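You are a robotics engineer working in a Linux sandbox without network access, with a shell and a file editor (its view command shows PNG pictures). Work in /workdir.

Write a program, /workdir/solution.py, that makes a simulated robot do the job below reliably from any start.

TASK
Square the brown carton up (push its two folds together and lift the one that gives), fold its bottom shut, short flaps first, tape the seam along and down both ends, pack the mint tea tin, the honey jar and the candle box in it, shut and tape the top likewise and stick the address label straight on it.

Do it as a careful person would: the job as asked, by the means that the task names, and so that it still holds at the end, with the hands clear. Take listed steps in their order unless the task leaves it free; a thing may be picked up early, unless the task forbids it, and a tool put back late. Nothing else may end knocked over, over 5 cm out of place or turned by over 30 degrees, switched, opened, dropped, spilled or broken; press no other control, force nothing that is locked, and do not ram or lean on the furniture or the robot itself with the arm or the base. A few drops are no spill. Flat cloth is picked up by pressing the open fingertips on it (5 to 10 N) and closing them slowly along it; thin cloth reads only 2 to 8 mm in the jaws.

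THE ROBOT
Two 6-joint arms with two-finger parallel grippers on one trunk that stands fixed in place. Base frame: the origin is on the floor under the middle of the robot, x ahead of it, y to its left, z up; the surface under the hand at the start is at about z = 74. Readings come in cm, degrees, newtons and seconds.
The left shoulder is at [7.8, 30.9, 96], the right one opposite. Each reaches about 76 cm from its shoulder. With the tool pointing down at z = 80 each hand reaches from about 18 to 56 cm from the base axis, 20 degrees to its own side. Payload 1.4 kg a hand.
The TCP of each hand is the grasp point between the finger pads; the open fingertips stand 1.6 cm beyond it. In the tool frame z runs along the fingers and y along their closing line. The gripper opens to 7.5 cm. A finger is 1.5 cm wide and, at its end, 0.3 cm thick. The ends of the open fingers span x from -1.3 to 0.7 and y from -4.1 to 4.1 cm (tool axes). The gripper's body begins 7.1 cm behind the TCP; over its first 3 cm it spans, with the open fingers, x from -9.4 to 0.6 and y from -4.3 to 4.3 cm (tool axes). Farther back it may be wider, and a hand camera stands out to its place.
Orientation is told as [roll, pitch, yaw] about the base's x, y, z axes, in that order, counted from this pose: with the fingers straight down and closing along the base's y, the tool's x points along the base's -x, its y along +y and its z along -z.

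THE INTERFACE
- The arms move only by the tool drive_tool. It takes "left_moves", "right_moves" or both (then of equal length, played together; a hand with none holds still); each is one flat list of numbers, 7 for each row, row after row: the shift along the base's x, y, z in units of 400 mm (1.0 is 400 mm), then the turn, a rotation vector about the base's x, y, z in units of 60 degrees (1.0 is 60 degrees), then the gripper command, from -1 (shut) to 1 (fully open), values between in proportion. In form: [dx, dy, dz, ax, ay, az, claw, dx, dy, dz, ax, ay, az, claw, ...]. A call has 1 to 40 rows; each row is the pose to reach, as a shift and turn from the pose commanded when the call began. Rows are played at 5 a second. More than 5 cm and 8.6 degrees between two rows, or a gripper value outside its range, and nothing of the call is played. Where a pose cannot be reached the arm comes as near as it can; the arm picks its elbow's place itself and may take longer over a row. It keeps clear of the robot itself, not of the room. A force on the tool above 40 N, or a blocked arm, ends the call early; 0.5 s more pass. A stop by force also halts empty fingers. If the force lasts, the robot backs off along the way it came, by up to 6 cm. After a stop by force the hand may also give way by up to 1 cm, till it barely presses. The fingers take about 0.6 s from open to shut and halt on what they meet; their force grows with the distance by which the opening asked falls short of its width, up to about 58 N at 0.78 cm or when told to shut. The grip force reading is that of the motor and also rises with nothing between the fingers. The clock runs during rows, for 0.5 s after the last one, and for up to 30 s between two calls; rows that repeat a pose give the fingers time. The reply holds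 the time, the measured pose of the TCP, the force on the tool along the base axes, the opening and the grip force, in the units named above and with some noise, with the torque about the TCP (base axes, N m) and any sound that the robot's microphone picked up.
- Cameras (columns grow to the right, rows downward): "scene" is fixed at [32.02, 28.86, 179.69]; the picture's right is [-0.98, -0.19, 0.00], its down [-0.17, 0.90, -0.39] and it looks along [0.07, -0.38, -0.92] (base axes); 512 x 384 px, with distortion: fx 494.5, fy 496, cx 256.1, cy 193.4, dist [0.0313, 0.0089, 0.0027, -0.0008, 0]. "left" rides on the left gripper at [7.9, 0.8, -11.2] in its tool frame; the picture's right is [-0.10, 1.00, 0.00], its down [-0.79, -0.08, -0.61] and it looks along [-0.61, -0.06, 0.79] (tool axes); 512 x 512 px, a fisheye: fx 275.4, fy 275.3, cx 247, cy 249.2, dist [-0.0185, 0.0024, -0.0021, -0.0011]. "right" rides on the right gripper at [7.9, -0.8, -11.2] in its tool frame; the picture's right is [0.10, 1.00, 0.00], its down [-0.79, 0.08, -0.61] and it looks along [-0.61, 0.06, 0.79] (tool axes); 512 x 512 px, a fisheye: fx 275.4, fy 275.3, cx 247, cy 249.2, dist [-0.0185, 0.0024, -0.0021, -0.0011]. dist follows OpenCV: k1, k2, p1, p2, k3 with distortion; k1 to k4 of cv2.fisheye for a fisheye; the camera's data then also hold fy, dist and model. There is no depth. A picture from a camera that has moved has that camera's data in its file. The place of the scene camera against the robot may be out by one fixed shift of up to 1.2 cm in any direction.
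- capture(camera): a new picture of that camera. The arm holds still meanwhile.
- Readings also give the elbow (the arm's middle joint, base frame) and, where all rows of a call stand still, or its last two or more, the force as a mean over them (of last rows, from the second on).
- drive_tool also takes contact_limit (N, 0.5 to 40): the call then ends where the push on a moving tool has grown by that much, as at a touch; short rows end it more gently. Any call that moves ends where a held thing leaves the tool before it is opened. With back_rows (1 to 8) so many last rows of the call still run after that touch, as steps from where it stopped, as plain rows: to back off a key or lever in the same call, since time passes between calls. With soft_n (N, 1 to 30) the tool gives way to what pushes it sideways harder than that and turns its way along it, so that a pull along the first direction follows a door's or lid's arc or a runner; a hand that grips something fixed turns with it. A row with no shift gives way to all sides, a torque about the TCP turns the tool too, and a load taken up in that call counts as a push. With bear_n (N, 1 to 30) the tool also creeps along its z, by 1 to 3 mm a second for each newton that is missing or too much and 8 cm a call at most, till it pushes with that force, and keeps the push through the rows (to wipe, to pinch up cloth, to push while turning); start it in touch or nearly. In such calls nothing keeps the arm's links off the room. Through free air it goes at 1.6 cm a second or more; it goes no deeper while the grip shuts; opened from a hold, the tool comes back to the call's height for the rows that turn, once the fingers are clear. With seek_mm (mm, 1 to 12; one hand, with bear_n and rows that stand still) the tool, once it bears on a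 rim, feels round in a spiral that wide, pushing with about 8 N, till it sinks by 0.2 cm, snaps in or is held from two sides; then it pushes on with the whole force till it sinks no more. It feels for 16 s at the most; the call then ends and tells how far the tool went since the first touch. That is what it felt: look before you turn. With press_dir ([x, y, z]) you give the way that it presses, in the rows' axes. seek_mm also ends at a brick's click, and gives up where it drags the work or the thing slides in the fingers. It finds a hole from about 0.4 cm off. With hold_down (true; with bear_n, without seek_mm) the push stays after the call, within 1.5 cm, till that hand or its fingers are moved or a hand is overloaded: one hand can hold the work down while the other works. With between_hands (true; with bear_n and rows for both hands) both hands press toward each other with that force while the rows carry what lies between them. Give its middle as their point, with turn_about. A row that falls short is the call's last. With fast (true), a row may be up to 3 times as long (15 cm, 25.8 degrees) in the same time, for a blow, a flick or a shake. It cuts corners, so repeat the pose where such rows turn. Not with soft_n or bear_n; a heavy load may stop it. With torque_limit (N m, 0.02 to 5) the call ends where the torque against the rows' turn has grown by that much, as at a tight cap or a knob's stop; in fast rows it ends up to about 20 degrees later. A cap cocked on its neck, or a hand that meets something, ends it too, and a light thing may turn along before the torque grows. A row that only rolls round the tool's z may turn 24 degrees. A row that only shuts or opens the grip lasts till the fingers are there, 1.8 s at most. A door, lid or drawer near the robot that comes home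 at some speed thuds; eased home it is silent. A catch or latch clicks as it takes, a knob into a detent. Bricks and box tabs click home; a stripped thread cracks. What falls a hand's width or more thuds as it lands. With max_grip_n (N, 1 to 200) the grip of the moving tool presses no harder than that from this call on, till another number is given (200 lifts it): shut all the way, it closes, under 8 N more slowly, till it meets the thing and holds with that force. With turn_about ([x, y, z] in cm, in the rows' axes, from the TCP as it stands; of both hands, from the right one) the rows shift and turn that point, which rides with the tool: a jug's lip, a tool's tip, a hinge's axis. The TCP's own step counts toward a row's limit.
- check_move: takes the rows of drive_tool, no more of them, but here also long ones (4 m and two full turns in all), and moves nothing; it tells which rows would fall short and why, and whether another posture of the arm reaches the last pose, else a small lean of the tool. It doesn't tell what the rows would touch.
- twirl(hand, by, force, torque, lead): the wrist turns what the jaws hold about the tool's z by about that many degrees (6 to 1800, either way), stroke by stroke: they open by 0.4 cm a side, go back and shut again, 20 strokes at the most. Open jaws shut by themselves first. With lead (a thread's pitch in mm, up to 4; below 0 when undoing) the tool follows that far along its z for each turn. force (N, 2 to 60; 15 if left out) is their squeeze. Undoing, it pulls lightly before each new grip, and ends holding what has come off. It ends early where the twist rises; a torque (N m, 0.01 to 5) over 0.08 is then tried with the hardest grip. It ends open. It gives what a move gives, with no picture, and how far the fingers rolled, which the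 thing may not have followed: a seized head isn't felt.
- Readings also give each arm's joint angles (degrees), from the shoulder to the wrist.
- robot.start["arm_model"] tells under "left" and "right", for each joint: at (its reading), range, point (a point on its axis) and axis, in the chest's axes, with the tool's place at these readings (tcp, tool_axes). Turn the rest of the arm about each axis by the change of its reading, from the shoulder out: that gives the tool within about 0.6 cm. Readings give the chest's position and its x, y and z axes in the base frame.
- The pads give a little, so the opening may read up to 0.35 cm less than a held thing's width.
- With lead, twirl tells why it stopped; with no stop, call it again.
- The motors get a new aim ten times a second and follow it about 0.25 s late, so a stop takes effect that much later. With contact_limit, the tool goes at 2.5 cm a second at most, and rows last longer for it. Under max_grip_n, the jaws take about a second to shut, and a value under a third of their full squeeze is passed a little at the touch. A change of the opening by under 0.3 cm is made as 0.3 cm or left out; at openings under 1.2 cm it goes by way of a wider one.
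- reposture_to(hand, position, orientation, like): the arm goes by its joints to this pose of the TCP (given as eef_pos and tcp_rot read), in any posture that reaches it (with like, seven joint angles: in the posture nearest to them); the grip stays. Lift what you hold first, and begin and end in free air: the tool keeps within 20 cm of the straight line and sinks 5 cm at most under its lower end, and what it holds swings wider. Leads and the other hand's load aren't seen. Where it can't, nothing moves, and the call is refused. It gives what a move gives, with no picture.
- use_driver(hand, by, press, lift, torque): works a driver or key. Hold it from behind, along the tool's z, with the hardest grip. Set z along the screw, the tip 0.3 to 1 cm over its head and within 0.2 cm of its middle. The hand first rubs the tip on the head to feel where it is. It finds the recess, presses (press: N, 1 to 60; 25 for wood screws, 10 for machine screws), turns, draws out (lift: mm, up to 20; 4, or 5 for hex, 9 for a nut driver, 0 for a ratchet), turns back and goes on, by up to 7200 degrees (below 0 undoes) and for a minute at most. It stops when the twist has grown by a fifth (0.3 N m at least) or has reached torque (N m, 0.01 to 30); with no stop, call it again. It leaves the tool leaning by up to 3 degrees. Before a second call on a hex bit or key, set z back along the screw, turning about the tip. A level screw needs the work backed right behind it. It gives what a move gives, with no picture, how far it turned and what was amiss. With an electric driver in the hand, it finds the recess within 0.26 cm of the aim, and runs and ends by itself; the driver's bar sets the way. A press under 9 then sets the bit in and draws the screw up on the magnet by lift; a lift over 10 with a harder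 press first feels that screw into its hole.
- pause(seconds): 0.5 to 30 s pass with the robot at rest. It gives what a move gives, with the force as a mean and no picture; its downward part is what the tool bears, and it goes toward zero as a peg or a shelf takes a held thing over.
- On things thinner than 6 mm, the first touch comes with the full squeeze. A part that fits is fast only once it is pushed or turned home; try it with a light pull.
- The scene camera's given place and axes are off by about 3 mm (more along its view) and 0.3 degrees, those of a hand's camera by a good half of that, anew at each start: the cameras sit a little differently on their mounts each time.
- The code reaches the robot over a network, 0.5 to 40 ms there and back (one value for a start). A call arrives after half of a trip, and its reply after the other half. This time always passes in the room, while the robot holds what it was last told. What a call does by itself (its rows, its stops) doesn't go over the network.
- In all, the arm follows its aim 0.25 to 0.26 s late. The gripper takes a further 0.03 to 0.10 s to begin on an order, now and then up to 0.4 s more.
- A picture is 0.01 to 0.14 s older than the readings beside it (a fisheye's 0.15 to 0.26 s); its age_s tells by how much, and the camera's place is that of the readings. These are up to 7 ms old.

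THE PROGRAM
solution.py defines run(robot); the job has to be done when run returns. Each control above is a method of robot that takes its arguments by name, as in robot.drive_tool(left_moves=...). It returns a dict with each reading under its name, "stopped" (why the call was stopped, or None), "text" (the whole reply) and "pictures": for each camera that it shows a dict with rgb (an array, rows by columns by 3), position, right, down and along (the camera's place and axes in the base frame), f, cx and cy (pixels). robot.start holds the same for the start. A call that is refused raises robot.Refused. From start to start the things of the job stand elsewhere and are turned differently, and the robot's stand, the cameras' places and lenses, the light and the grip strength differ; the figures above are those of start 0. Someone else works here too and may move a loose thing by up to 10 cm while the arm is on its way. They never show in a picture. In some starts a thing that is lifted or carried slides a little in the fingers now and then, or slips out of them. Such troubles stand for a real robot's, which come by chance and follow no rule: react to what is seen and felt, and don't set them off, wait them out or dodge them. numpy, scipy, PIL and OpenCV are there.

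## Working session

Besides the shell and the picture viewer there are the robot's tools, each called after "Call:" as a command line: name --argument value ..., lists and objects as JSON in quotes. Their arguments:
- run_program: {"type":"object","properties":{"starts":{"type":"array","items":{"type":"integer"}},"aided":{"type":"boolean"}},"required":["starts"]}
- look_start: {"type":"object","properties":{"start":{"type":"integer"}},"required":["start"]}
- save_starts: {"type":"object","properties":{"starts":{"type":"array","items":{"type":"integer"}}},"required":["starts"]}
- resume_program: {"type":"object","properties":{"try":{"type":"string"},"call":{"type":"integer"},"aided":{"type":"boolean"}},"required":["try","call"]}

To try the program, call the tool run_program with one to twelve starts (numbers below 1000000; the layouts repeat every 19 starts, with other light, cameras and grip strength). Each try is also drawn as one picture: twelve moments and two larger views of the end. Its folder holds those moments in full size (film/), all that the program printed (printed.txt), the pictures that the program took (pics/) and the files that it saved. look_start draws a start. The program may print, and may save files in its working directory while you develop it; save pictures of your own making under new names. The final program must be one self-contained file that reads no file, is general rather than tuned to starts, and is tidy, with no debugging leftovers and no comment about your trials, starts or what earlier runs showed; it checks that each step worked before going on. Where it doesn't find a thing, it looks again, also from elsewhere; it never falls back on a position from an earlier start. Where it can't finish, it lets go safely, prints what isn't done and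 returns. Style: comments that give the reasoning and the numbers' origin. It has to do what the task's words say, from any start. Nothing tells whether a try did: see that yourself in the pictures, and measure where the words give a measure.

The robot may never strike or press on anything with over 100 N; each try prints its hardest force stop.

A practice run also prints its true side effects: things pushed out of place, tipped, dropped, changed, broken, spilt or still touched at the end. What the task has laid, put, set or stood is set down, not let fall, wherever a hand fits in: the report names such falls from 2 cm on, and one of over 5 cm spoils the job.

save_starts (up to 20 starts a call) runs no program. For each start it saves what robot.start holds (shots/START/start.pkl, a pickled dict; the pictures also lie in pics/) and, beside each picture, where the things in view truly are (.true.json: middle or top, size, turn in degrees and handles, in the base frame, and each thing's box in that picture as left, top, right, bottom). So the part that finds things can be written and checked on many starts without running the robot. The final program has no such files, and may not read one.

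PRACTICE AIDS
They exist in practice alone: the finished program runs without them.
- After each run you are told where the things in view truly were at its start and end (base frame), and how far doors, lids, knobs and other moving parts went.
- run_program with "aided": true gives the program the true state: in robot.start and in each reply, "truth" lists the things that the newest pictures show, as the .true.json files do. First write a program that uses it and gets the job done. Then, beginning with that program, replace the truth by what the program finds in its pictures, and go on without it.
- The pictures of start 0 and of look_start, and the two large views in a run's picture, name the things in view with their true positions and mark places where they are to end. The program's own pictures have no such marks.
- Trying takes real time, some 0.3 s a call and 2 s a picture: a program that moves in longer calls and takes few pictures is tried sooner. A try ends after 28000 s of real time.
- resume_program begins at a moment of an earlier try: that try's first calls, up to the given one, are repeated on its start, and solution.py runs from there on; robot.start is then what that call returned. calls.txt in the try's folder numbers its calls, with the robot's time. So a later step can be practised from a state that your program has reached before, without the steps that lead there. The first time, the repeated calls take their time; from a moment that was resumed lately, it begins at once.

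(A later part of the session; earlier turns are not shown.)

```bash
cd /workdir && cat p/a_base.py p/b_robot.py
```

```text
"""Makes up a flat carton, packs three goods in it, tapes it shut and labels it.

The arms' readings are off by up to some centimetres, so the program first calibrates both arms from their cameras.
After that every step goes the same way: look, plan the hands' postures against a box model of the room, move,
and look again to see whether it worked. Lengths are in cm, angles in degrees, forces in N.
"""
import math
from contextlib import suppress
from dataclasses import dataclass, replace

import cv2
import numpy as np
from scipy.spatial.transform import Rotation, Slerp


class Trouble(Exception):
    """A step could not be planned or did not work."""


class Stopped(Trouble):
    """The robot ended a move early."""


class Lost(Stopped):
    """The robot says that what it held has left the fingers."""


class Unreachable(Stopped):
    """The robot says that a move would fall short, so it has not been begun."""


# ---------------------------------------------------------------- geometry

X, Y, Z = np.eye(3)
TABLE = 74.0
RANDOM = np.random.default_rng(0)      # shared by all searches, so that a second attempt finds other postures


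def vec(*values):
    return np.array(values, float)


def norm(v):
    return np.linalg.norm(v, axis=-1)


def unit(v):
    return v / norm(v)[..., None]


def dot(a, b):
    return (a * b).sum(-1)


def sin(degrees):
    return np.sin(np.radians(degrees))


def cos(degrees):
    return np.cos(np.radians(degrees))


def wrap(angle, period=360):
    return (angle + period / 2) % period - period / 2


def about(axis, degrees):
    """Rotation matrices about the x, y or z axis (0, 1, 2), one for each angle given."""
    R = np.zeros(np.shape(degrees) + (3, 3))
    i, j = (axis + 1) % 3, (axis + 2) % 3
    R[..., axis, axis] = 1
    R[..., i, i] = R[..., j, j] = cos(degrees)
    R[..., j, i] = sin(degrees)
    R[..., i, j] = -R[..., j, i]
    return R


def rx(degrees):
    return about(0, degrees)


def ry(degrees):
    return about(1, degrees)


def rz(degrees):
    return about(2, degrees)


def turned(rotation_vector):
    return Rotation.from_rotvec(rotation_vector, degrees=True).as_matrix()


def rotvec(R):
    return Rotation.from_matrix(R).as_rotvec(degrees=True)


def apply(R, v):
    return (R @ v[..., None])[..., 0]


def frame(z, x):
    """The rotation with this z axis whose x axis is nearest to x."""
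    z = unit(z)
    x = unit(x - z * (x @ z))
    return np.column_stack([x, np.cross(z, x), z])


def grid(*axes):
    return np.stack(np.meshgrid(*axes, indexing='ij'), -1).reshape(-1, len(axes)).astype(float)


def steps_between(a, b, step, turn):
    return max(1, math.ceil(max(norm(b[0] - a[0]) / step, norm(rotvec(b[1] @ a[1].T)) / turn)))


def between(a, b, count):
    """Evenly spaced poses (position, rotation) after a, up to b."""
    w = rotvec(b[1] @ a[1].T)
    return [(a[0] + (b[0] - a[0]) * t, turned(w * t) @ a[1]) for t in np.arange(1, count + 1) / count]


def box(centre, size, R=np.eye(3)):
    return vec(*centre), R, vec(*size) / 2


def bar(a, b, width, across):
    return box((a + b) / 2, (width, width, norm(b - a) + width * 0.9), frame(b - a, across))


def box_distance(points, boxes):
    """Distance of each point to the nearest box, negative inside it."""
    points = points.astype(np.float32)
    least = np.full(points.shape[:-1], 99, np.float32)
    for centre, R, half in boxes:
        out = np.abs(points @ R.astype(np.float32) - (centre @ R).astype(np.float32)) - half.astype(np.float32)
        most = np.maximum(np.maximum(out[..., 0], out[..., 1]), out[..., 2])
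        out = np.maximum(out, 0)
        least = np.minimum(least, np.where(most > 0, np.sqrt(np.einsum('...i,...i', out, out)), most))
    return least


def balls(points, radius):
    return np.c_[points, np.full(len(points), float(radius))]


def search(cost, low, high, tries=3000, rounds=5):
    """Least cost within bounds, by random tries that narrow round the best few. cost takes rows of parameters."""
    low, high = vec(*low), vec(*high)
    x = RANDOM.uniform(low, high, (tries, len(low)))
    f = cost(x)
    for i in range(rounds):
        best = np.argsort(f)[:max(2, 24 >> i)]
        spread = np.minimum(high - low, 90) * 0.12 * 0.65 ** i
        new = np.clip(x[RANDOM.choice(best, 240)] + RANDOM.normal(0, spread, (240, len(low))), low, high)
        x, f = np.vstack([x[best], new]), np.r_[f[best], cost(new)]
    return x[f.argmin()], f.min()


# ---------------------------------------------------------------- kinematics

# Link lengths and joint ranges as robot.start["arm_model"] has them, for the six joints that move.
# side is +1 for the left arm and -1 for the right one, which is its mirror image.
UPPER_ARM, FOREARM, WRIST_LINK, ELBOW_BEND = 26.4, 25.22, 7.41, 13.76
WRIST = vec(-4.395, 0, -16.6)          # where the last two axes cross, in the tool frame
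Q_MIN, Q_MAX = vec(-148, -88, 2, -88, 2, -118), vec(173, 118, 175, 88, 178, 118)
DOWN = np.diag([-1.0, 1.0, -1.0])      # the tool's axes at roll = pitch = yaw = 0
TIP = vec(-0.3, 0, 1.6)                # the middle of the fingers' ends, in the tool frame


def shoulder(side):
    return vec(6, 30 * side, 96)


def chain(side, q):
    """Tool position and rotation for joint angles q, with a point on each joint's axis and that axis."""
    swing = rz(-side * q[..., 0])
    outward, across = swing[..., 0], swing[..., 1]

    def link(pitch, length):
        return length * (outward * sin(pitch)[..., None] + Z * cos(pitch)[..., None])

    pitch = q[..., 1:4].sum(-1)
    base = shoulder(side) + 0 * outward
    hinge = base + 2 * outward
    elbow = hinge + link(q[..., 1], UPPER_ARM)
    knuckle = elbow + link(q[..., 1] + q[..., 2] - ELBOW_BEND, FOREARM)
    wrist = knuckle + link(pitch, WRIST_LINK)
    last = swing @ ry(pitch)
    R = last @ rx(-side * (q[..., 4] - 90)) @ rz(-side * q[..., 5])
    axes = [-side * Z, across, across, across, -side * last[..., 0], -side * R[..., 2]]
    return wrist - R @ WRIST, R, [base, hinge, elbow, knuckle, wrist, wrist], axes


def forward(side, q):
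    return chain(side, q)[:2]


def inverse(side, p, R):
    """Joint angles for tool poses, elbow up. Out of reach the elbow comes out straight."""
    wrist = p + R @ WRIST - shoulder(side)
    azimuth = np.degrees(np.arctan2(wrist[..., 1], wrist[..., 0]))
    swing, z = rz(azimuth), R[..., 2]
    pitch = (np.degrees(np.arctan2(dot(z, swing[..., 0]), z[..., 2])) + 30) % 360 - 30
    q5 = 90 + side * np.degrees(np.arcsin(np.clip(dot(z, swing[..., 1]), -1, 1)))
    axis5 = (swing @ ry(pitch))[..., 0]
    q6 = side * np.degrees(np.arctan2(dot(axis5, R[..., 1]), dot(axis5, R[..., 0])))
    out = np.hypot(wrist[..., 0], wrist[..., 1]) - 2 - WRIST_LINK * sin(pitch)
    up = wrist[..., 2] - WRIST_LINK * cos(pitch)
    bend = np.degrees(np.arccos(np.clip((out ** 2 + up ** 2 - UPPER_ARM ** 2 - FOREARM ** 2) / (2 * UPPER_ARM * FOREARM), -1, 1)))
    q2 = np.degrees(np.arctan2(out, up) - np.arctan2(FOREARM * sin(bend), UPPER_ARM + FOREARM * cos(bend)))
    q3 = bend + ELBOW_BEND
    return np.stack([-side * azimuth, q2, q3, pitch - q2 - q3, q5, q6], -1)


def weight_torques(q):
    """What the arm's own weight puts on each joint, in N m."""
    pitch = q[..., 1:4].sum(-1)
    wrist = (0.8 + 0.44 * sin(q[..., 4])) * sin(pitch)
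    elbow = wrist + 5.07 * sin(q[..., 1] + q[..., 2] - ELBOW_BEND)
    return np.stack([0 * pitch, elbow + 8.1 * sin(q[..., 1]), elbow, wrist, -0.44 * cos(pitch) * cos(q[..., 4]), 0 * pitch], -1)


def tip_at(point, R):
    """The tool pose that puts the fingertips at this point."""
    return point - R @ TIP, R
# ---------------------------------------------------------------- arms

# The joints are springs. These stiffnesses (N m/rad) and the friction in Arm.lead are fitted to the difference
# between commanded and measured joint angles; the gears' give (degrees per N m) and play to the cameras' places.
STIFFNESS = vec(80, 80, 80, 10, 10, 10)
GIVE = vec(0, 0.045, 0.08, 0.53, 0.9, 0)
PLAY = vec(0.14, 0.04, 0, 0.04, 0.08, 0.17)
TRIM_LIMIT = vec(4, 4, 4, 12, 12, 8)      # degrees of extra lead, about 12 N at the fingertips
NO_FORCE = np.zeros(3)


class Arm:
    """One arm. Joint angles are always those that it reports; poses are where the tool truly is."""

    def __init__(self, name, reply):
        self.name, self.side = name, 1 if name == 'left' else -1
        self.offsets, self.shift = np.zeros(6), np.zeros(3)       # of the joints' zeros and of the whole arm
        self.eye_shift, self.eye_turn = np.zeros(3), np.eye(3)    # of the camera on its mount
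        self.let_go()
        self.read(reply)
        self.rest()
        self.grip = self.gap

    def let_go(self):
        self.cargo = None                 # what it carries, as it last stood, and the tool's pose in that thing's frame
        self.held = np.zeros((0, 4))      # balls (x, y, z, radius) that fill what it carries, in the tool frame
        self.load = (0, np.zeros(3))      # that thing's weight and centre of mass

    def read(self, reply):
        angles = Rotation.from_euler('xyz', reply[self.name + '_tcp_rot'], degrees=True)
        self.reading = vec(*reply[self.name + '_eef_pos']), angles.as_matrix() @ DOWN
        # Both are rounded, so their mean is finer than either. The third of the seven joints never moves.
        self.q = (inverse(self.side, *self.reading) + np.delete(reply[self.name + '_joint angles'], 2)) / 2
        self.gap = reply[self.name + '_finger_gap']

    def rest(self):
        """Takes the place where the arm stands as its aim, as the robot does after a stop."""
        self.command, self.aim = self.reading, self.q.copy()
        self.heading, self.trim = np.zeros(6), np.zeros(6)

    def true(self, q):
        return q + self.offsets + GIVE * weight_torques(q + self.offsets)

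    def pose_at(self, q):
        p, R = forward(self.side, self.true(q))
        return p + self.shift, R

    @property
    def pose(self):
        return self.pose_at(self.q)

    @property
    def goal(self):
        return self.pose_at(self.aim)

    @property
    def tip(self):
        p, R = self.pose
        return p + R @ TIP

    @property
    def lag(self):
        """How far the fingertips stand from their aim: the surest sign of contact on these soft arms."""
        p, R = self.goal
        return self.tip - p - R @ TIP

    def margin(self, q):
        """Degrees to the nearest joint limit, which binds the true and the reported angle, or to a stretched elbow."""
        low, high = q + np.minimum(self.offsets, 0), q + np.maximum(self.offsets, 0)
        return np.minimum(np.minimum(low - Q_MIN, Q_MAX - high).min(-1) - 1.5, low[..., 2] - 34)

    def solve(self, p, R):
        q = inverse(self.side, p - self.shift, R)
        q = q - GIVE * weight_torques(q) - self.offsets
        return q, self.margin(q)

    def lead(self, q, heading, push):
        """How far the command must lie beyond q for the arm to get there and push with this force (and torque)."""
        p, R, joints, axes = chain(self.side, q + self.offsets)

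        def torques(point, force):
            return vec(*[np.cross(point - joint, force) @ axis for joint, axis in zip(joints, axes)]) / 100

        wanted = torques(p, push[:3]) + torques(p + R @ self.load[1], Z * self.load[0])
        if len(push) == 6:
            wanted += np.array(axes) @ push[3:] / 100
        # Friction grows with the weight that a joint bears.
        borne = weight_torques(q + self.offsets)
        friction = vec(0.3, 0.25, 0.3, 0.5, 0.58, 0.55) + vec(0, 0.11, 0.11, 0.4, 1.2, 0) * abs(borne)
        return np.degrees(wanted / STIFFNESS) + heading * friction + vec(0, 0, -0.2, 0, 0, 0) + self.trim


class Rig:
    """The robot's controls in terms of true poses and of forces."""

    def __init__(self, robot):
        self.robot = robot
        self.left, self.right = self.arms = Arm('left', robot.start), Arm('right', robot.start)
        self.scene_shift, self.scene_turn = np.zeros(3), np.eye(3)
        self.heard = ''

    def other(self, arm):
        return self.right if arm is self.left else self.left

    def capture(self, name):
        return Camera(name, self.robot.capture(camera=name)['pictures'][name], self)

    def play(self, rows, **options):
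        """Runs {arm: [(joint angles, force), ...]}, all lists equally long."""
        commands = {}
        for arm, own in rows.items():
            before, heading, commands[arm] = arm.aim, arm.heading, []
            for q, push in own:
                # Friction turns round as soon as a joint has gone a tenth of a degree the other way.
                heading = np.clip(heading + (q - before) / 0.1, -1, 1)
                ahead = np.clip(q + arm.lead(q, heading, push), Q_MIN + 0.3, Q_MAX - 0.3)
                commands[arm].append((forward(arm.side, ahead), q, heading))
                before = q
        # The lead may stretch a row beyond the 5 cm and 8.6 degrees that are allowed.
        sequence, last = [], {arm: arm.command for arm in rows}
        for row in zip(*commands.values()):
            row = dict(zip(rows, row))
            count = max(steps_between(last[arm], row[arm][0], 4.9, 8.4) for arm in rows)
            parts = {arm: between(last[arm], row[arm][0], count) for arm in rows}
            sequence += [{arm: (parts[arm][i], *row[arm][1:]) for arm in rows} for i in range(count)]
            last = {arm: row[arm][0] for arm in rows}
        while sequence:
            # A call has up to 40 rows. Its turns count from its start, and would flip round at 180 degrees.
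            turns = [max(norm(rotvec(row[arm][0][1] @ arm.command[1].T)) for arm in rows) for row in sequence[:40]]
            count = next((i for i, turn in enumerate(turns) if turn > 165), 40)
            self.drive(sequence[:count], options)
            sequence = sequence[count:]

    def drive(self, part, options):
        moves = {}
        for arm in part[0]:
            p0, R0 = arm.command
            poses = [row[arm][0] for row in part]
            moves[arm.name + '_moves'] = [float(v) for p, R in poses
                                          for v in (*(p - p0) / 40, *rotvec(R @ R0.T) / 60, arm.grip / 3.75 - 1)]
        try:
            # A row that falls short would leave the commanded pose unknown, so the robot is asked first.
            answer = self.robot.check_move(**moves)['text']
            if 'fall short' in answer:
                raise Unreachable(answer)
            reply = self.robot.drive_tool(**moves, **options)
        except self.robot.Refused as refusal:
            raise Stopped(str(refusal))
        for arm in self.arms:
            arm.read(reply)
        lines = reply['text'].split('\n')
        self.heard = ' '.join(line for line in lines if line.startswith('heard'))
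        why = reply['stopped'] or ' '.join(line for line in lines if 'out of reach' in line)
        for arm in part[0]:
            arm.command, arm.aim, arm.heading = part[-1][arm]
            if why:
                arm.rest()
        if why:
            raise Lost(why) if 'left the tool' in why else Stopped(why)

    def follow(self, paths, step=1.0, hold=0, steer=(), **options):
        """Takes each arm in {arm: [(position, rotation[, force]), ...]} through its poses, in straight lines.

        Arms in steer make up for their lag every third row, and so overcome a resistance that isn't known.
        """
        rows, last = {arm: [] for arm in paths}, {arm: arm.goal for arm in paths}
        for poses in zip(*paths.values()):
            count = max(steps_between(last[arm], pose, step, min(3 * step + 1.5, 7)) for arm, pose in zip(paths, poses))
            for arm, pose in zip(paths, poses):
                for p, R in between(last[arm], pose, count):
                    q, margin = arm.solve(p, R)
                    if margin < -1:
                        raise Trouble(f'the {arm.name} arm cannot reach {p.round()}')
                    rows[arm].append((q, pose[2] if len(pose) > 2 else NO_FORCE))
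                last[arm] = pose
        rows = {arm: own + own[-1:] * hold for arm, own in rows.items()}
        total = len(next(iter(rows.values())))
        chunk = 3 if steer else total
        for i in range(0, total, chunk):
            self.play({arm: own[i:i + chunk] for arm, own in rows.items()}, **options)
            for arm in steer:
                if norm(arm.lag) > 3:
                    raise Trouble(f'the {arm.name} hand is held up')
                arm.trim = np.clip(arm.trim + 0.8 * (arm.aim - arm.q), -TRIM_LIMIT, TRIM_LIMIT)

    def move(self, arm, *poses, **options):
        self.follow({arm: poses}, **options)

    def shift(self, arm, by, **options):
        p, R = arm.goal
        self.move(arm, (p + by, R), **options)

    def settle(self, arm):
        """Works off the few millimetres by which an arm comes to rest beside its aim."""
        for _ in range(3):
            if norm(arm.lag) < 0.15:
                break
            arm.trim = np.clip(arm.trim + 0.8 * (arm.aim - arm.q), -TRIM_LIMIT, TRIM_LIMIT)
            self.move(arm, arm.goal, hold=1)

    def jaws(self, arm, gap, **options):
        arm.grip = float(np.clip(gap, 0, 7.5))
        self.move(arm, arm.goal, hold=6 if gap == 0 else 3, **options)


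# ---------------------------------------------------------------- cameras

# What the shut gripper covers of its own camera's picture, and the fisheye's image circle.
GRIPPER_OUTLINE = np.array([(245, 200), (272, 243), (316, 298), (330, 335), (388, 338), (388, 422), (338, 457), (338, 512),
                            (156, 512), (156, 457), (104, 422), (104, 338), (162, 335), (176, 295), (218, 243)])
HAND_MASK = cv2.fillPoly(cv2.circle(np.zeros((512, 512), np.uint8), (247, 249), 292, 255, -1), [GRIPPER_OUTLINE], 0)


class Camera:
    """One picture with the lens and the place that it was taken from."""

    def __init__(self, name, data, rig):
        self.name, self.rgb = name, data['rgb']
        self.focal, self.centre = vec(data['f'], data.get('fy', data['f'])), vec(data['cx'], data['cy'])
        self.lens, self.fisheye = vec(*data.get('dist', [0] * 5)), data.get('model') == 'fisheye'
        u, _, vt = np.linalg.svd(np.column_stack([data['right'], data['down'], data['along']]))
        self.given = vec(*data['position']), u @ vt
        self.postures = {arm.name: (arm.q - PLAY * arm.heading, arm.gap) for arm in rig.arms}
        self.mask = HAND_MASK if self.fisheye else np.full(self.rgb.shape[:2], 255, np.uint8)
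        for arm in rig.arms:
            if arm.name == name:
                p, R = arm.reading
                self.given = (self.given[0] - p) @ R, R.T @ self.given[1]
        self.place(rig)

    def place(self, rig):
        """Sets the camera's true pose from the rig's calibration."""
        if self.name == 'scene':
            self.p, self.R = self.given[0] + rig.scene_shift, rig.scene_turn @ self.given[1]
        else:
            arm = getattr(rig, self.name)
            p, R = arm.pose_at(self.postures[self.name][0])
            self.p, self.R = p + R @ (self.given[0] + arm.eye_shift), R @ arm.eye_turn @ self.given[1]

    def distort(self, x, y):
        k = self.lens
        r2 = x * x + y * y
        gain = 1 + r2 * (k[0] + r2 * (k[1] + r2 * k[4]))
        return np.stack([x * gain + 2 * k[2] * x * y + k[3] * (r2 + 2 * x * x), y * gain + k[2] * (r2 + 2 * y * y) + 2 * k[3] * x * y], -1)

    def stretch(self, angle):
        k, a2 = self.lens, angle * angle
        return 1 + a2 * (k[0] + a2 * (k[1] + a2 * (k[2] + a2 * k[3])))

    def project(self, points):
        c = (points - self.p) @ self.R
        if self.fisheye:
            r = np.hypot(c[..., 0], c[..., 1]) + 1e-9
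            angle = np.minimum(np.arctan2(r, c[..., 2]), 1.4)
            return c[..., :2] * (angle * self.stretch(angle) / r)[..., None] * self.focal + self.centre
        depth = np.maximum(c[..., 2], 1)
        return self.distort(np.clip(c[..., 0] / depth, -2, 2), np.clip(c[..., 1] / depth, -2, 2)) * self.focal + self.centre

    def rays(self, pixels):
        """Unit vectors toward these pixels, in the camera's axes."""
        seen = (pixels - self.centre) / self.focal
        if self.fisheye:
            r = angle = norm(seen) + 1e-9
            for _ in range(6):
                angle = r / self.stretch(angle)
            return np.c_[seen * (np.sin(angle) / r)[:, None], np.cos(angle)]
        ideal = seen
        for _ in range(6):
            ideal = ideal + seen - self.distort(*ideal.T)
        return unit(np.c_[ideal, np.ones(len(ideal))])
```

```bash
cd /workdir && cat p/g_bench.py p/l_pack.py p/j_flaps.py
```

```text
# ---------------------------------------------------------------- the bench: what is known about the table

class Bench:
    """The robot with what it has seen of the table."""

    def __init__(self, rig):
        self.rig, self.left, self.right = rig, rig.left, rig.right
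        self.things = {}         # by name, all that stands on the table
        self.homes = {}          # the same as it was first seen
        self.gun_place = None    # where the tape gun lies between its uses
        self.doubts = []         # how else the carton may stand, while a step is under way
        self.failures = 0        # of the step that is under way
        self.views = []          # the latest look
        self.bare = None         # for each square cm, the distance to the table's edge or to something unknown

    @property
    def carton(self):
        return self.things['carton']

    def note(self, thing):
        self.things[thing.name] = thing
        return thing

    def others(self, *names):
        return [thing for thing in self.things.values() if thing.name not in names]

    def space(self, *without):
        return Space(BODY + [TABLE_TOP] + boxes_of(self.others(*without)))

    def bare_at(self, points):
        x, y = np.clip(np.round(points[..., :2] - (10, -90)).astype(int), 0, (69, 139)).T
        return self.bare[x, y].T

    def view(self, arm, target, space, way=None, distance=36.0):
        """A hand camera's picture of the target, if possible from this direction."""
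        rig = self.rig
        space = space.beside(rig.other(arm))
        blockers = link_boxes(-arm.side, rig.other(arm).q, 0) + BODY

        def poses(x):
            sight = rz(x[:, 0]) @ ry(90 + x[:, 1])
            # The fingers cover the picture's lower half; what lies 12 degrees off the tool's axis is in the clear.
            R = sight @ rz(x[:, 2]) @ ry(12)
            eye = target - sight[..., 2] * x[:, 3:]
            return eye - R @ (EYE * (1, arm.side, 1)), R, eye

        def cost(x):
            p, R, eye = poses(x)
            q = arm.solve(p, R)[0]
            wish = ((x[:, 3] - distance) / 6) ** 2 + (norm(q - arm.aim) / 120) ** 2
            wish += 12 * (1 - unit(eye - target) @ (Z if way is None else unit(way)))
            line = target + np.linspace(0.2, 1, 6)[:, None, None] * (eye - target)
            return posture_cost(arm, p, R, arm.grip, space, wish + 5 * (box_distance(line, blockers).min(0) < 4), room=4, keep=120)

        x, least = search(cost, (-180, 25, -180, 0.7 * distance), (180, 90, 180, 1.4 * distance), 2500, 3)
        if least > 200:
            raise Trouble(f'the {arm.name} camera cannot be brought to bear')
        p, R, _ = poses(x[None])
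        travel(rig, arm, (p[0], R[0]), space, hold=3)
        return rig.capture(arm.name)

    def look(self, model, *arms, aim=False, least=0.25, **more):
        """Finds a thing that should be where the model has it, but may have been moved by a hand's breadth.

        The first pictures are taken from where the arms stand, unless aim is set. more: other fields to fit.
        """
        doubts, others = [guess for guess in self.doubts if guess.name == model.name], self.others(model.name)
        for way, turn in ((Z + 0.5 * Y, 30), (Z - 0.5 * X, 60), (Z + 0.5 * X, 90)):
            space = self.space(model.name).plus(boxes_of([model, *doubts]))
            cameras = [self.view(arm, model.at(), space, way * (1, arm.side, 1)) if aim else self.rig.capture(arm.name) for arm in arms]
            self.views = [View(camera, self.rig) for camera in cameras + [self.rig.capture('scene')]]
            found, score = locate(self.views, model, 0, 8, others, **more)
            fits = [locate(self.views, model, 12, turn, others, **more)]
            fits += [locate(self.views, guess, 12, turn, others, skew=min(guess.skew / 4, 12)) for guess in doubts]
            moved, better = max(fits, key=lambda fit: fit[1])
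            if better > score + 0.05:
                found, score = moved, better
            report(self, model, found, score, fits)  # DEV
            if score > least:
                self.doubts = [] if doubts else self.doubts
                return self.note(found)
            aim = True
        raise Trouble(f'the {model.name} is not to be seen')

    def settle_doubt(self, **more):
        """Looks whether the carton has come to stand as was hoped, or in one of the other ways."""
        hoped, *self.doubts = *self.doubts, self.carton
        self.note(hoped)
        return self.look(hoped, *self.rig.arms, aim=True, **more)

    def approach(self, name, poses, gap, **more):
        """Brings the hands to poses(thing), {arm: pose}, and sees from there where the thing is now."""
        for _ in range(4):
            thing = self.things[name]
            planned = poses(thing)
            bring(self.rig, planned, self.space(), gap, hold=3)
            seen = self.look(thing, *planned, **more)
            there = all(norm(arm.goal[0] - pose[0]) < 0.1 for arm, pose in planned.items())
            if there and norm(seen.at() - thing.at()) < 1.5 and abs(seen.yaw - thing.yaw) < 9:
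                return seen
        raise Trouble(f'the {name} does not stay where it is')

    def best_place(self, thing, wish, give, room, extra=lambda places: 0):
        """The thing at the place (x, y, yaw) that comes nearest to the wish and leaves it room.

        give: by how much each may miss the wish at a cost of 1. room: balls, in the thing's frame and with their height
        above the table, that have to be free; those on the table also have to lie on its bare top.
        """
        boxes = BODY + boxes_of(self.others(thing.name))

        def cost(places):
            points = point_of(*places.T[:2], TABLE)[:, None] + room[:, :3] @ rz(-places[:, 2])
            lack = np.maximum(room[:, 3] - box_distance(points, boxes), 0).max(1)
            off = np.maximum(1 - self.bare_at(points[:, room[:, 2] == 0]) / 2, 0).mean(1)
            return norm((places - wish) / give) ** 2 + 9 * lack ** 2 + 40 * off + extra(places)

        (x, y, yaw), least = search(cost, vec(*wish) - 4 * vec(*give), vec(*wish) + 4 * vec(*give), 1500, 4)
        print('  place', thing.name, fmt((x, y, yaw)), 'cost %.1f' % least)  # DEV
        return replace(thing, x=x, y=y, yaw=yaw)

    def survey_pictures(self, way):
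        """Pictures of each arm's side of the table, from this direction."""
        cameras = []
        for arm, targets in ((self.left, ((36, 16), (42, -8))), (self.right, ((40, -26), (38, -54)))):
            cameras += [self.view(arm, vec(*target, TABLE + 3), UNSEEN, way, 42) for target in targets]
            park(self.rig, arm, UNSEEN)
        return cameras

    def find_all(self, cameras):
        """Finds everything, in the parts of the table that the arms can work in. The last four cameras look from above."""
        rig, views = self.rig, [View(camera, self.rig) for camera in cameras]

        def find(model, where, far, turn, least=0.3, **more):
            guess = replace(model, **dict(zip(('x', 'y', 'yaw'), where)))
            region = guess.at() + grid([-1, 0, 1], [-1, 0, 1], [0]) * far * 0.7
            # Each part of the region is searched in the views that show it best.
            quality = np.array([view.sees(region, []) * unit(view.camera.p - region)[:, 2] / norm(view.camera.p - region) for view in views])
            found = locate([views[i] for i in np.unique(np.argsort(-quality, 0)[:2])], guess, far, turn, self.others(model.name), **more)[0]
            found, score = locate(views, found, 0, min(turn, 10), self.others(model.name), **more)
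            if score < least:
                raise Trouble(f'the {model.name} is not to be seen')
            return self.note(found)

        # Matching pictures with one another leaves the height of the whole open by a centimetre or two; the label settles it.
        label = find(LABEL, (50, 14, 0), 24, 50, z=2)
        drop = Z * (label.z - TABLE)
        rig.scene_shift, rig.left.shift, rig.right.shift = rig.scene_shift - drop, rig.left.shift - drop, rig.right.shift - drop
        for camera in cameras:
            camera.place(rig)
        self.note(replace(label, z=TABLE))
        find(LEAFLET, (60, -17, 0), 20, 20)
        find(GUN, (40, -54, 0), 22, 50)
        find(Carton(0, 0, 0, FLAT, lying=1), (38, -24, -95), 20, 40, least=0.2)
        candles, tin = find(CANDLES, (36, 16, 0), 26, 90), find(TIN, (36, 16, 0), 26, 45)
        middle, row = (candles.at() + tin.at()) / 2, candles.at() - tin.at()
        jar = find(JAR, (*middle[:2], 0), 12, 0, least=0.25)
        # The tray's rim hardly shows against the table, but the goods stand in a row along its middle.
        find(TRAY, (jar.x, jar.y, math.degrees(math.atan2(row[1], row[0]))), 0, 5, least=0)
        self.map_table(views)
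        self.homes = dict(self.things)

    def map_table(self, views):
        """Bare table is what looks like wood from some side, or lies under a known thing."""
        cells = grid(range(10, 80), range(-90, 50), [TABLE]).reshape(70, 140, 3)
        wood = np.sort([view.tint_match(cells, 0)[0] for view in views], 0)[-2] > 0.55
        known = box_distance(cells + Z, boxes_of(self.others('carton'))) < 2.5
        bare = cv2.morphologyEx(np.uint8((wood | known) & (cells[..., 0] > 16)), cv2.MORPH_CLOSE, np.ones((3, 3)))
        self.bare = cv2.distanceTransform(np.pad(bare, 1), cv2.DIST_L2, 3)[1:-1, 1:-1]
# ---------------------------------------------------------------- packing

GOODS = (TIN, JAR, CANDLES)
TRAY_FLOOR, CARTON_FLOOR = 0.6, 0.75      # above the table
# For each good: its size, the turn after which it looks the same, and the ranges of u and v for its middle in the carton.
# The right end stays free, so that the flap there can be bent in far enough to stay down.
PACKING = {TIN.name: ((5, 5, 6.8), 90, (-7.6, -7), (2.8, 4)), JAR.name: ((5, 5, 6.4), 1, (-7.5, -6.2), (-4, -2.8)),
           CANDLES.name: ((9, 4.6, 5), 180, (-0.8, 0.8), (-4, 4))}


def packing_place(bench, arm):
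    """A hand can reach straight down only near its shoulder. The flaps are spread, but must leave it a way to the goods."""
    room = [rectangle(0, 0, 0, LENGTH, WIDTH, 4), rectangle(0, 0, 8, LENGTH + 6, WIDTH + 6, 4)]
    return bench.best_place(bench.carton, (37, -13 if arm is bench.left else -22, -56), (1.5, 2, 4), balls(np.vstack(room)[:, 0], 3),
                            lambda places: 2 * np.maximum(norm(places[:, :2] - shoulder(arm.side)[:2]) - 54, 0) ** 2)


def plan_packing(bench, arm, carton, good):
    """A cost, the grip in the good's frame, and the tool's pose and the good's place as it is set down in the carton."""
    size, period, u_range, v_range = PACKING[good.name]
    size, gap, space = vec(*size), size[1] + 1, bench.space(good.name, 'carton').plus(carton.boxes())
    shell = grid([-1, 0, 1], [-1, 0, 1], [0.3, 0.65, 1]) * size * (0.5, 0.5, 1) * ((0.8, 0.8, 1) if period == 1 else 1)

    def poses(x):
        """x: the grip's turn, lean, depth and offset; the good's turn in the carton, its two tilts and its place."""
        turn, lean, depth, offset, final, tilt_u, tilt_v, u, v = x.T
        G = rz(np.round(turn / period) * period) @ ry(lean) @ DOWN
        g = point_of(offset, 0, size[2] - depth) - G @ TIP
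        final = np.round(final / min(period, 90)) * min(period, 90)
        R = carton.R @ rx(tilt_u) @ ry(tilt_v) @ rz(final)
        foot = carton.at() + point_of(u, v, 0) @ carton.R.T
        foot[:, 2] = TABLE + CARTON_FLOOR - (grid([-1, 1], [-1, 1], [0]) * size / 2 @ R.transpose(0, 2, 1))[..., 2].min(1)
        return (g, G), (foot, R), final

    def cost(x):
        (g, G), (foot, R), _ = poses(x)
        points = foot[:, None] + shell @ R.transpose(0, 2, 1)
        total = (x[:, 1] / 50) ** 2 + 2 * (2.2 - x[:, 2]) + (x[:, 3] / 2) ** 2 + (x[:, 5] ** 2 + x[:, 6] ** 2) / 100
        u, v, _ = ((points - carton.at()) @ carton.R).T
        total += 9 * np.maximum(np.maximum(u - 3.3, abs(v) + 0.5 - WIDTH / 2).max(0), 0) ** 2 + 99 * (abs(v).max(0) > WIDTH / 2)
        take, leave = (good.at(0, 0, TRAY_FLOOR) + g @ good.R.T, good.R @ G), (foot + apply(R, g), R @ G)
        total += sum(strain(arm.solve(*pose)[1]) for pose in (take, raised(take, 7), leave, raised(leave, 4))) / 2
        best = np.argsort(total)[:300]
        total[best] += 9 * np.maximum(1.2 - box_distance(points[best], space.things).min(1), 0) ** 2 - 999
        for pose, wider in (leave, 0), (raised(leave, 3), 0), (take, 1), (raised(take, 3.5), 1), (raised(take, 7.5), 1):
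            total = posture_cost(arm, *pose, gap + wider, space, total, room=1.5, keep=200)
        return total + 999

    slack = (size[0] - 5) / 2
    x, least = search(cost, (-180, -45, 1.3, -slack, -180, -15, -15, u_range[0], v_range[0]),
                      (180, 45, 2.2, slack, 180, 15, 15, u_range[1], v_range[1]), 8000, 6)
    cost(x[None]); print('  pack', good.name, arm.name, x, '%.0f' % least)  # DEV
    (g, G), (foot, R), final = poses(x[None])
    place = replace(good, x=foot[0, 0], y=foot[0, 1], yaw=carton.yaw + final[0], z=TABLE + CARTON_FLOOR - TRAY_FLOOR)
    return least, (g[0] + TRAY_FLOOR * Z, G[0]), (foot[0] + R[0] @ g[0], R[0] @ G[0]), place


def way_out(bench, arm, pose, up, gap, name):
    """Poses from a set-down to above the flaps. The higher the hand is, the more it may swing. up: of the good, in the tool frame."""
    stages, space = [], bench.space(name).beside(bench.rig.other(arm))
    for height in range(3, 19, 3):
        swing = RANDOM.random((400, 1)) * ((height - 3) / 15) ** 0.7
        rotations = turned(RANDOM.normal(0, 30, (400, 3)) * swing) @ pose[1]
        positions = pose[0] + Z * height + RANDOM.normal(0, (4, 4, 0), (400, 3)) * swing
        stages.append((positions, rotations, 10 * (1 - (rotations @ up)[:, 2]), space))
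    return thread(arm, stages, gap, 6, 200)[0]


def put_in(bench, arm, name):
    rig, size = bench.rig, vec(*PACKING[name][0])
    gap, plan = size[1] + 1, []

    def grip(good):
        cost, *plan[:] = plan_packing(bench, arm, bench.carton, good)
        if cost > 45 + 30 * bench.failures:
            raise Trouble(f'the {arm.name} hand cannot set the {name} into the carton')
        return plan[0]

    filling = grid(np.linspace(-1, 1, int(size[0] / 2)), [-1, 1], [0, 0.5, 1]) * (size - 2) * (0.5, 0.5, 1) + (1 + TRAY_FLOOR) * Z
    park(rig, rig.other(arm), bench.space())
    pick_up(bench, arm, name, grip, (gap + 1, size[1] - 0.05), 20, balls(filling, 1.15), (2, filling.mean(0)))
    (_, G), leave, place = plan
    way = way_out(bench, arm, leave, G[2], gap, name)
    travel(rig, arm, way[-1], bench.space(name), upright=G[2])
    rig.settle(arm)
    if not stands_at(bench.carton, bench.look(bench.carton, arm)):
        raise Trouble('the carton has been moved')
    rig.move(arm, *way[::-1], step=1.2)
    rig.settle(arm)
    rig.move(arm, leave, step=0.5, hold=2)
    arm.let_go()
    bench.note(place)
    rig.jaws(arm, gap)
    rig.move(arm, *way, step=1.5, hold=2)
    bench.look(place, arm, least=0.2)


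def pack(bench, name):
    """Packs a good with the hand that has more room for it. From then on the good counts as part of the carton."""
    def bother(choice):
        return plan_packing(bench, *choice, bench.things[name])[0] + 8 * (choice[1] is not bench.carton)

    def inside():
        u, v, _ = (bench.things[name].at() - bench.carton.at()) @ bench.carton.R
        return abs(u) < LENGTH / 2 and abs(v) < WIDTH / 2

    if bench.failures:
        bench.look(bench.things[name], bench.left, aim=True, least=0.2)
    if not inside():
        arm, place = min([(arm, place) for arm in bench.rig.arms for place in (bench.carton, packing_place(bench, arm))], key=bother)
        stand_up(bench, place, 1)
        put_in(bench, arm, name)
    if not inside():
        raise Trouble(f'the {name} is not in the carton')
    carton = bench.carton
    filling = [((centre - carton.at()) @ carton.R, carton.R.T @ R, half) for centre, R, half in bench.things.pop(name).boxes()]
    bench.note(replace(carton, contents=(*carton.contents, *filling)))
# ---------------------------------------------------------------- the flaps

# The force near a flap's edge after 0, 15, 30 and 45 degrees of bend. A long crease that is new is stiff until it breaks.
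SHORT_CREASE, LONG_CREASE, NEW_CREASE = (0, 3.5, 3.5, 3.5), (0, 1.7, 3.3, 5), (0, 5.5, 3.5, 3.5)
HOLD = 12              # pressed down this hard, the carton stays put under those forces: the table's friction is 0.4


def rest_angle(held):
    """Where a flap comes to rest after it has been held at this angle for some seconds, as measured."""
    return 0.62 * held - 3.5 * np.sign(held)


def push_flaps(bench, jobs, holding=None, avoid=None):
    """Pushes flaps round their hinges with the fingertips, which stay there. Returns their ways back.

    jobs: {arm: (flap, angle, offset along its hinge)}. holding: the force with which the other hand presses the carton down,
    or 0 if it grips it. avoid: {arm: more boxes to keep clear of at the end}.
    """
    rig, carton = bench.rig, bench.carton
    way = {arm: np.sign(to - getattr(carton, name)) for arm, (name, to, _) in jobs.items()}

    def angle(arm, share):
        name, to, _ = jobs[arm]
        return np.interp(share, (0, 1), (getattr(carton, name) - 18 * way[arm], to))

    def moved(arm, share):
        return max(0, (angle(arm, share) - getattr(carton, jobs[arm][0])) * way[arm])

    def state(share):
        return replace(carton, **{name: getattr(carton, name) + moved(arm, share) * way[arm] for arm, (name, _, _) in jobs.items()})

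    def point(arm, share):
        name, _, offset = jobs[arm]
        hinge, out, fold = carton.flap(name, angle(arm, share))
        # A flap that leans toward the finger is met by its edge. Outward, the finger leaps ahead when the crease breaks.
        radius = FLAP - np.interp(angle(arm, share) * way[arm], (-55, -20, 5, 40), (0.4, 1.7, 1.7, 1.7 if way[arm] > 0 else 2.7))
        return hinge + out * radius - fold * 0.4 * way[arm] + unit(carton.wall(name)[1]) * offset

    def force(arm, share):
        name = jobs[arm][0]
        crease = SHORT_CREASE if name in SHORT else NEW_CREASE if carton.under and abs(getattr(carton, name)) < 6 else LONG_CREASE
        return carton.flap(name, angle(arm, share))[2] * way[arm] * np.interp(moved(arm, share), (0, 15, 30, 45), crease)

    def space_at(arm, share):
        return bench.space('carton').plus(work=state(share).boxes() + [PLATFORM_BERTH, *(avoid or {}).get(arm, [])] * (share == 1))

    span = max(abs(angle(arm, 1) - angle(arm, 0)) for arm in jobs)
    keys = np.linspace(0, 1, 2 + int(span / 40)).tolist()
    poses = plan_tips(rig, {arm: lambda share, arm=arm: point(arm, share) for arm in jobs}, keys, space_at)
    starts = {arm: backed(poses[arm](0), 2.5) for arm in jobs}
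    bring(rig, {arm: start if arm.solve(*start)[1] > 1 else poses[arm](0) for arm, start in starts.items()}, bench.space(), 0)
    for arm in jobs:
        rig.settle(arm)
    # A finger that falls behind slides toward the hinge and shoves the carton away, so they go in short steps.
    shares = np.linspace(0, 1, int(span / 2.2))
    paths = {arm: [(*poses[arm](share), force(arm, share)) for share in shares] for arm in jobs}
    if holding is not None:
        paths[rig.other(arm)] = [(*rig.other(arm).goal, -force(arm, share) * (1, 1, 0) - holding * Z) for share in shares]
    rig.follow(paths, steer=list(jobs if holding else paths))
    bench.note(state(1))
    ways_back = {}
    for arm, (name, to, _) in jobs.items():
        free = np.interp(rest_angle(to) * way[arm] - 15, (angle(arm, 0) * way[arm], to * way[arm]), (0, 1))
        ways_back[arm] = [poses[arm](share) for share in np.linspace(1, free, 8)]
    return ways_back


def let_flaps_go(bench, ways_back, names):
    """Waits until the creases have set, and takes the fingers back as the flaps spring after them."""
    bench.rig.robot.pause(seconds=8)
    for arm in ways_back:
        arm.trim = np.zeros(6)
    bench.rig.follow(ways_back)
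    bench.note(replace(bench.carton, **{name: rest_angle(getattr(bench.carton, name)) for name in names}))
    for arm in ways_back:
        back_off(bench.rig, arm, bench.space(), 3)


def inspect(bench, names, *arms):
    """Looks at the carton and measures the angles of these flaps."""
    carton = bench.look(bench.carton, *arms, aim=True, skew=3)
    for name in names:
        angle, score = flap_angle(bench.views, carton, name, -75, 125)
        print(f'  FLAPS {name} {angle:.0f} ({score:.2f}) | true', flaps_text())  # DEV
        if score > 0.22 and (name in LONG or min(carton.near, carton.far) < 25):
            carton = replace(carton, **{name: angle})
    return bench.note(carton)


def bend_until(bench, names, angle, done):
    """Bends opposite flaps until done(angles) says that they stand right. Both at once, so that the light carton stays put."""
    arms = bench.rig.arms if names == SHORT else bench.rig.arms[::-1]
    for tries_left in (3, 2, 1, 0):
        if done(vec(*[getattr(bench.carton, name) for name in names])).all():
            return
        if not tries_left:
            raise Trouble(f'the {" and ".join(names)} flaps do not stay as they are bent')
        let_flaps_go(bench, push_flaps(bench, {arm: (name, angle, 0) for arm, name in zip(arms, names)}), names)
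        inspect(bench, names, *arms)


def spread_flaps(bench):
    """Bends the flaps outward, to make room for the hand."""
    for names in LONG, SHORT:
        bend_until(bench, names, -58, lambda angles: angles < -18)


def fold_short_top_flaps(bench):
    """The goods keep the left flap from being bent far enough to stay, so the left hand holds it. Returns a function that lets go."""
    rig, left, right = bench.rig, bench.left, bench.right
    covering = [replace(bench.carton, near=angle).boxes()[6] for angle in (50, 70, 90)]
    back = push_flaps(bench, {left: ('left', 100, 4.5), right: ('right', 156, 2)}, avoid={left: covering})
    rig.move(left, (*left.goal, -HOLD * Z))
    let_flaps_go(bench, {right: back[right]}, ['right'])
    if inspect(bench, ['right'], right).right < 87:
        let_flaps_go(bench, push_flaps(bench, {right: ('right', 162, 2)}, HOLD), ['right'])
        if inspect(bench, ['right'], right).right < 85:
            raise Trouble('the right flap does not stay down')

    def let_go():
        left.trim = np.zeros(6)
        rig.move(left, backed(left.goal, 5))
        bench.note(replace(bench.carton, left=90))

    return let_go


def fold_shut(bench, fold_short_flaps):
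    """Folds all four flaps. The long ones spring back halfway, and are pressed down as they are taped.

    fold_short_flaps(bench) leaves the left hand holding the carton, and returns a function that lets go.
    """
    rig, carton = bench.rig, bench.carton
    if min(carton.near, carton.far) > 35:
        return
    # Each is pushed close to the hand that holds the carton, or it swings round that hand.
    offset = -0.5 if carton.under else 2
    first, second = jobs = [(bench.right, ('near', 89, offset)), (bench.left, ('far', 89, offset - 4))]
    let_go = holding = None
    if max(carton.near, carton.far) < 25:
        if min(carton.left, carton.right) < 87:
            bend_until(bench, LONG, -35, lambda angles: angles < -3)
        let_go, holding = fold_short_flaps(bench), HOLD if carton.under else 0
    elif carton.far > carton.near:
        second, first = jobs
    # The hand that has shut one long flap holds the carton down by it while the other is shut.
    back = push_flaps(bench, dict([first]), holding)
    rig.move(first[0], (*first[0].goal, -HOLD * Z))
    if let_go:
        let_go()
    back.update(push_flaps(bench, dict([second]), HOLD))
    let_flaps_go(bench, back, LONG)
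    carton = inspect(bench, LONG, *rig.arms)
    if min(carton.near, carton.far) <= 35:
        raise Trouble('the long flaps do not stay as they are bent')
```

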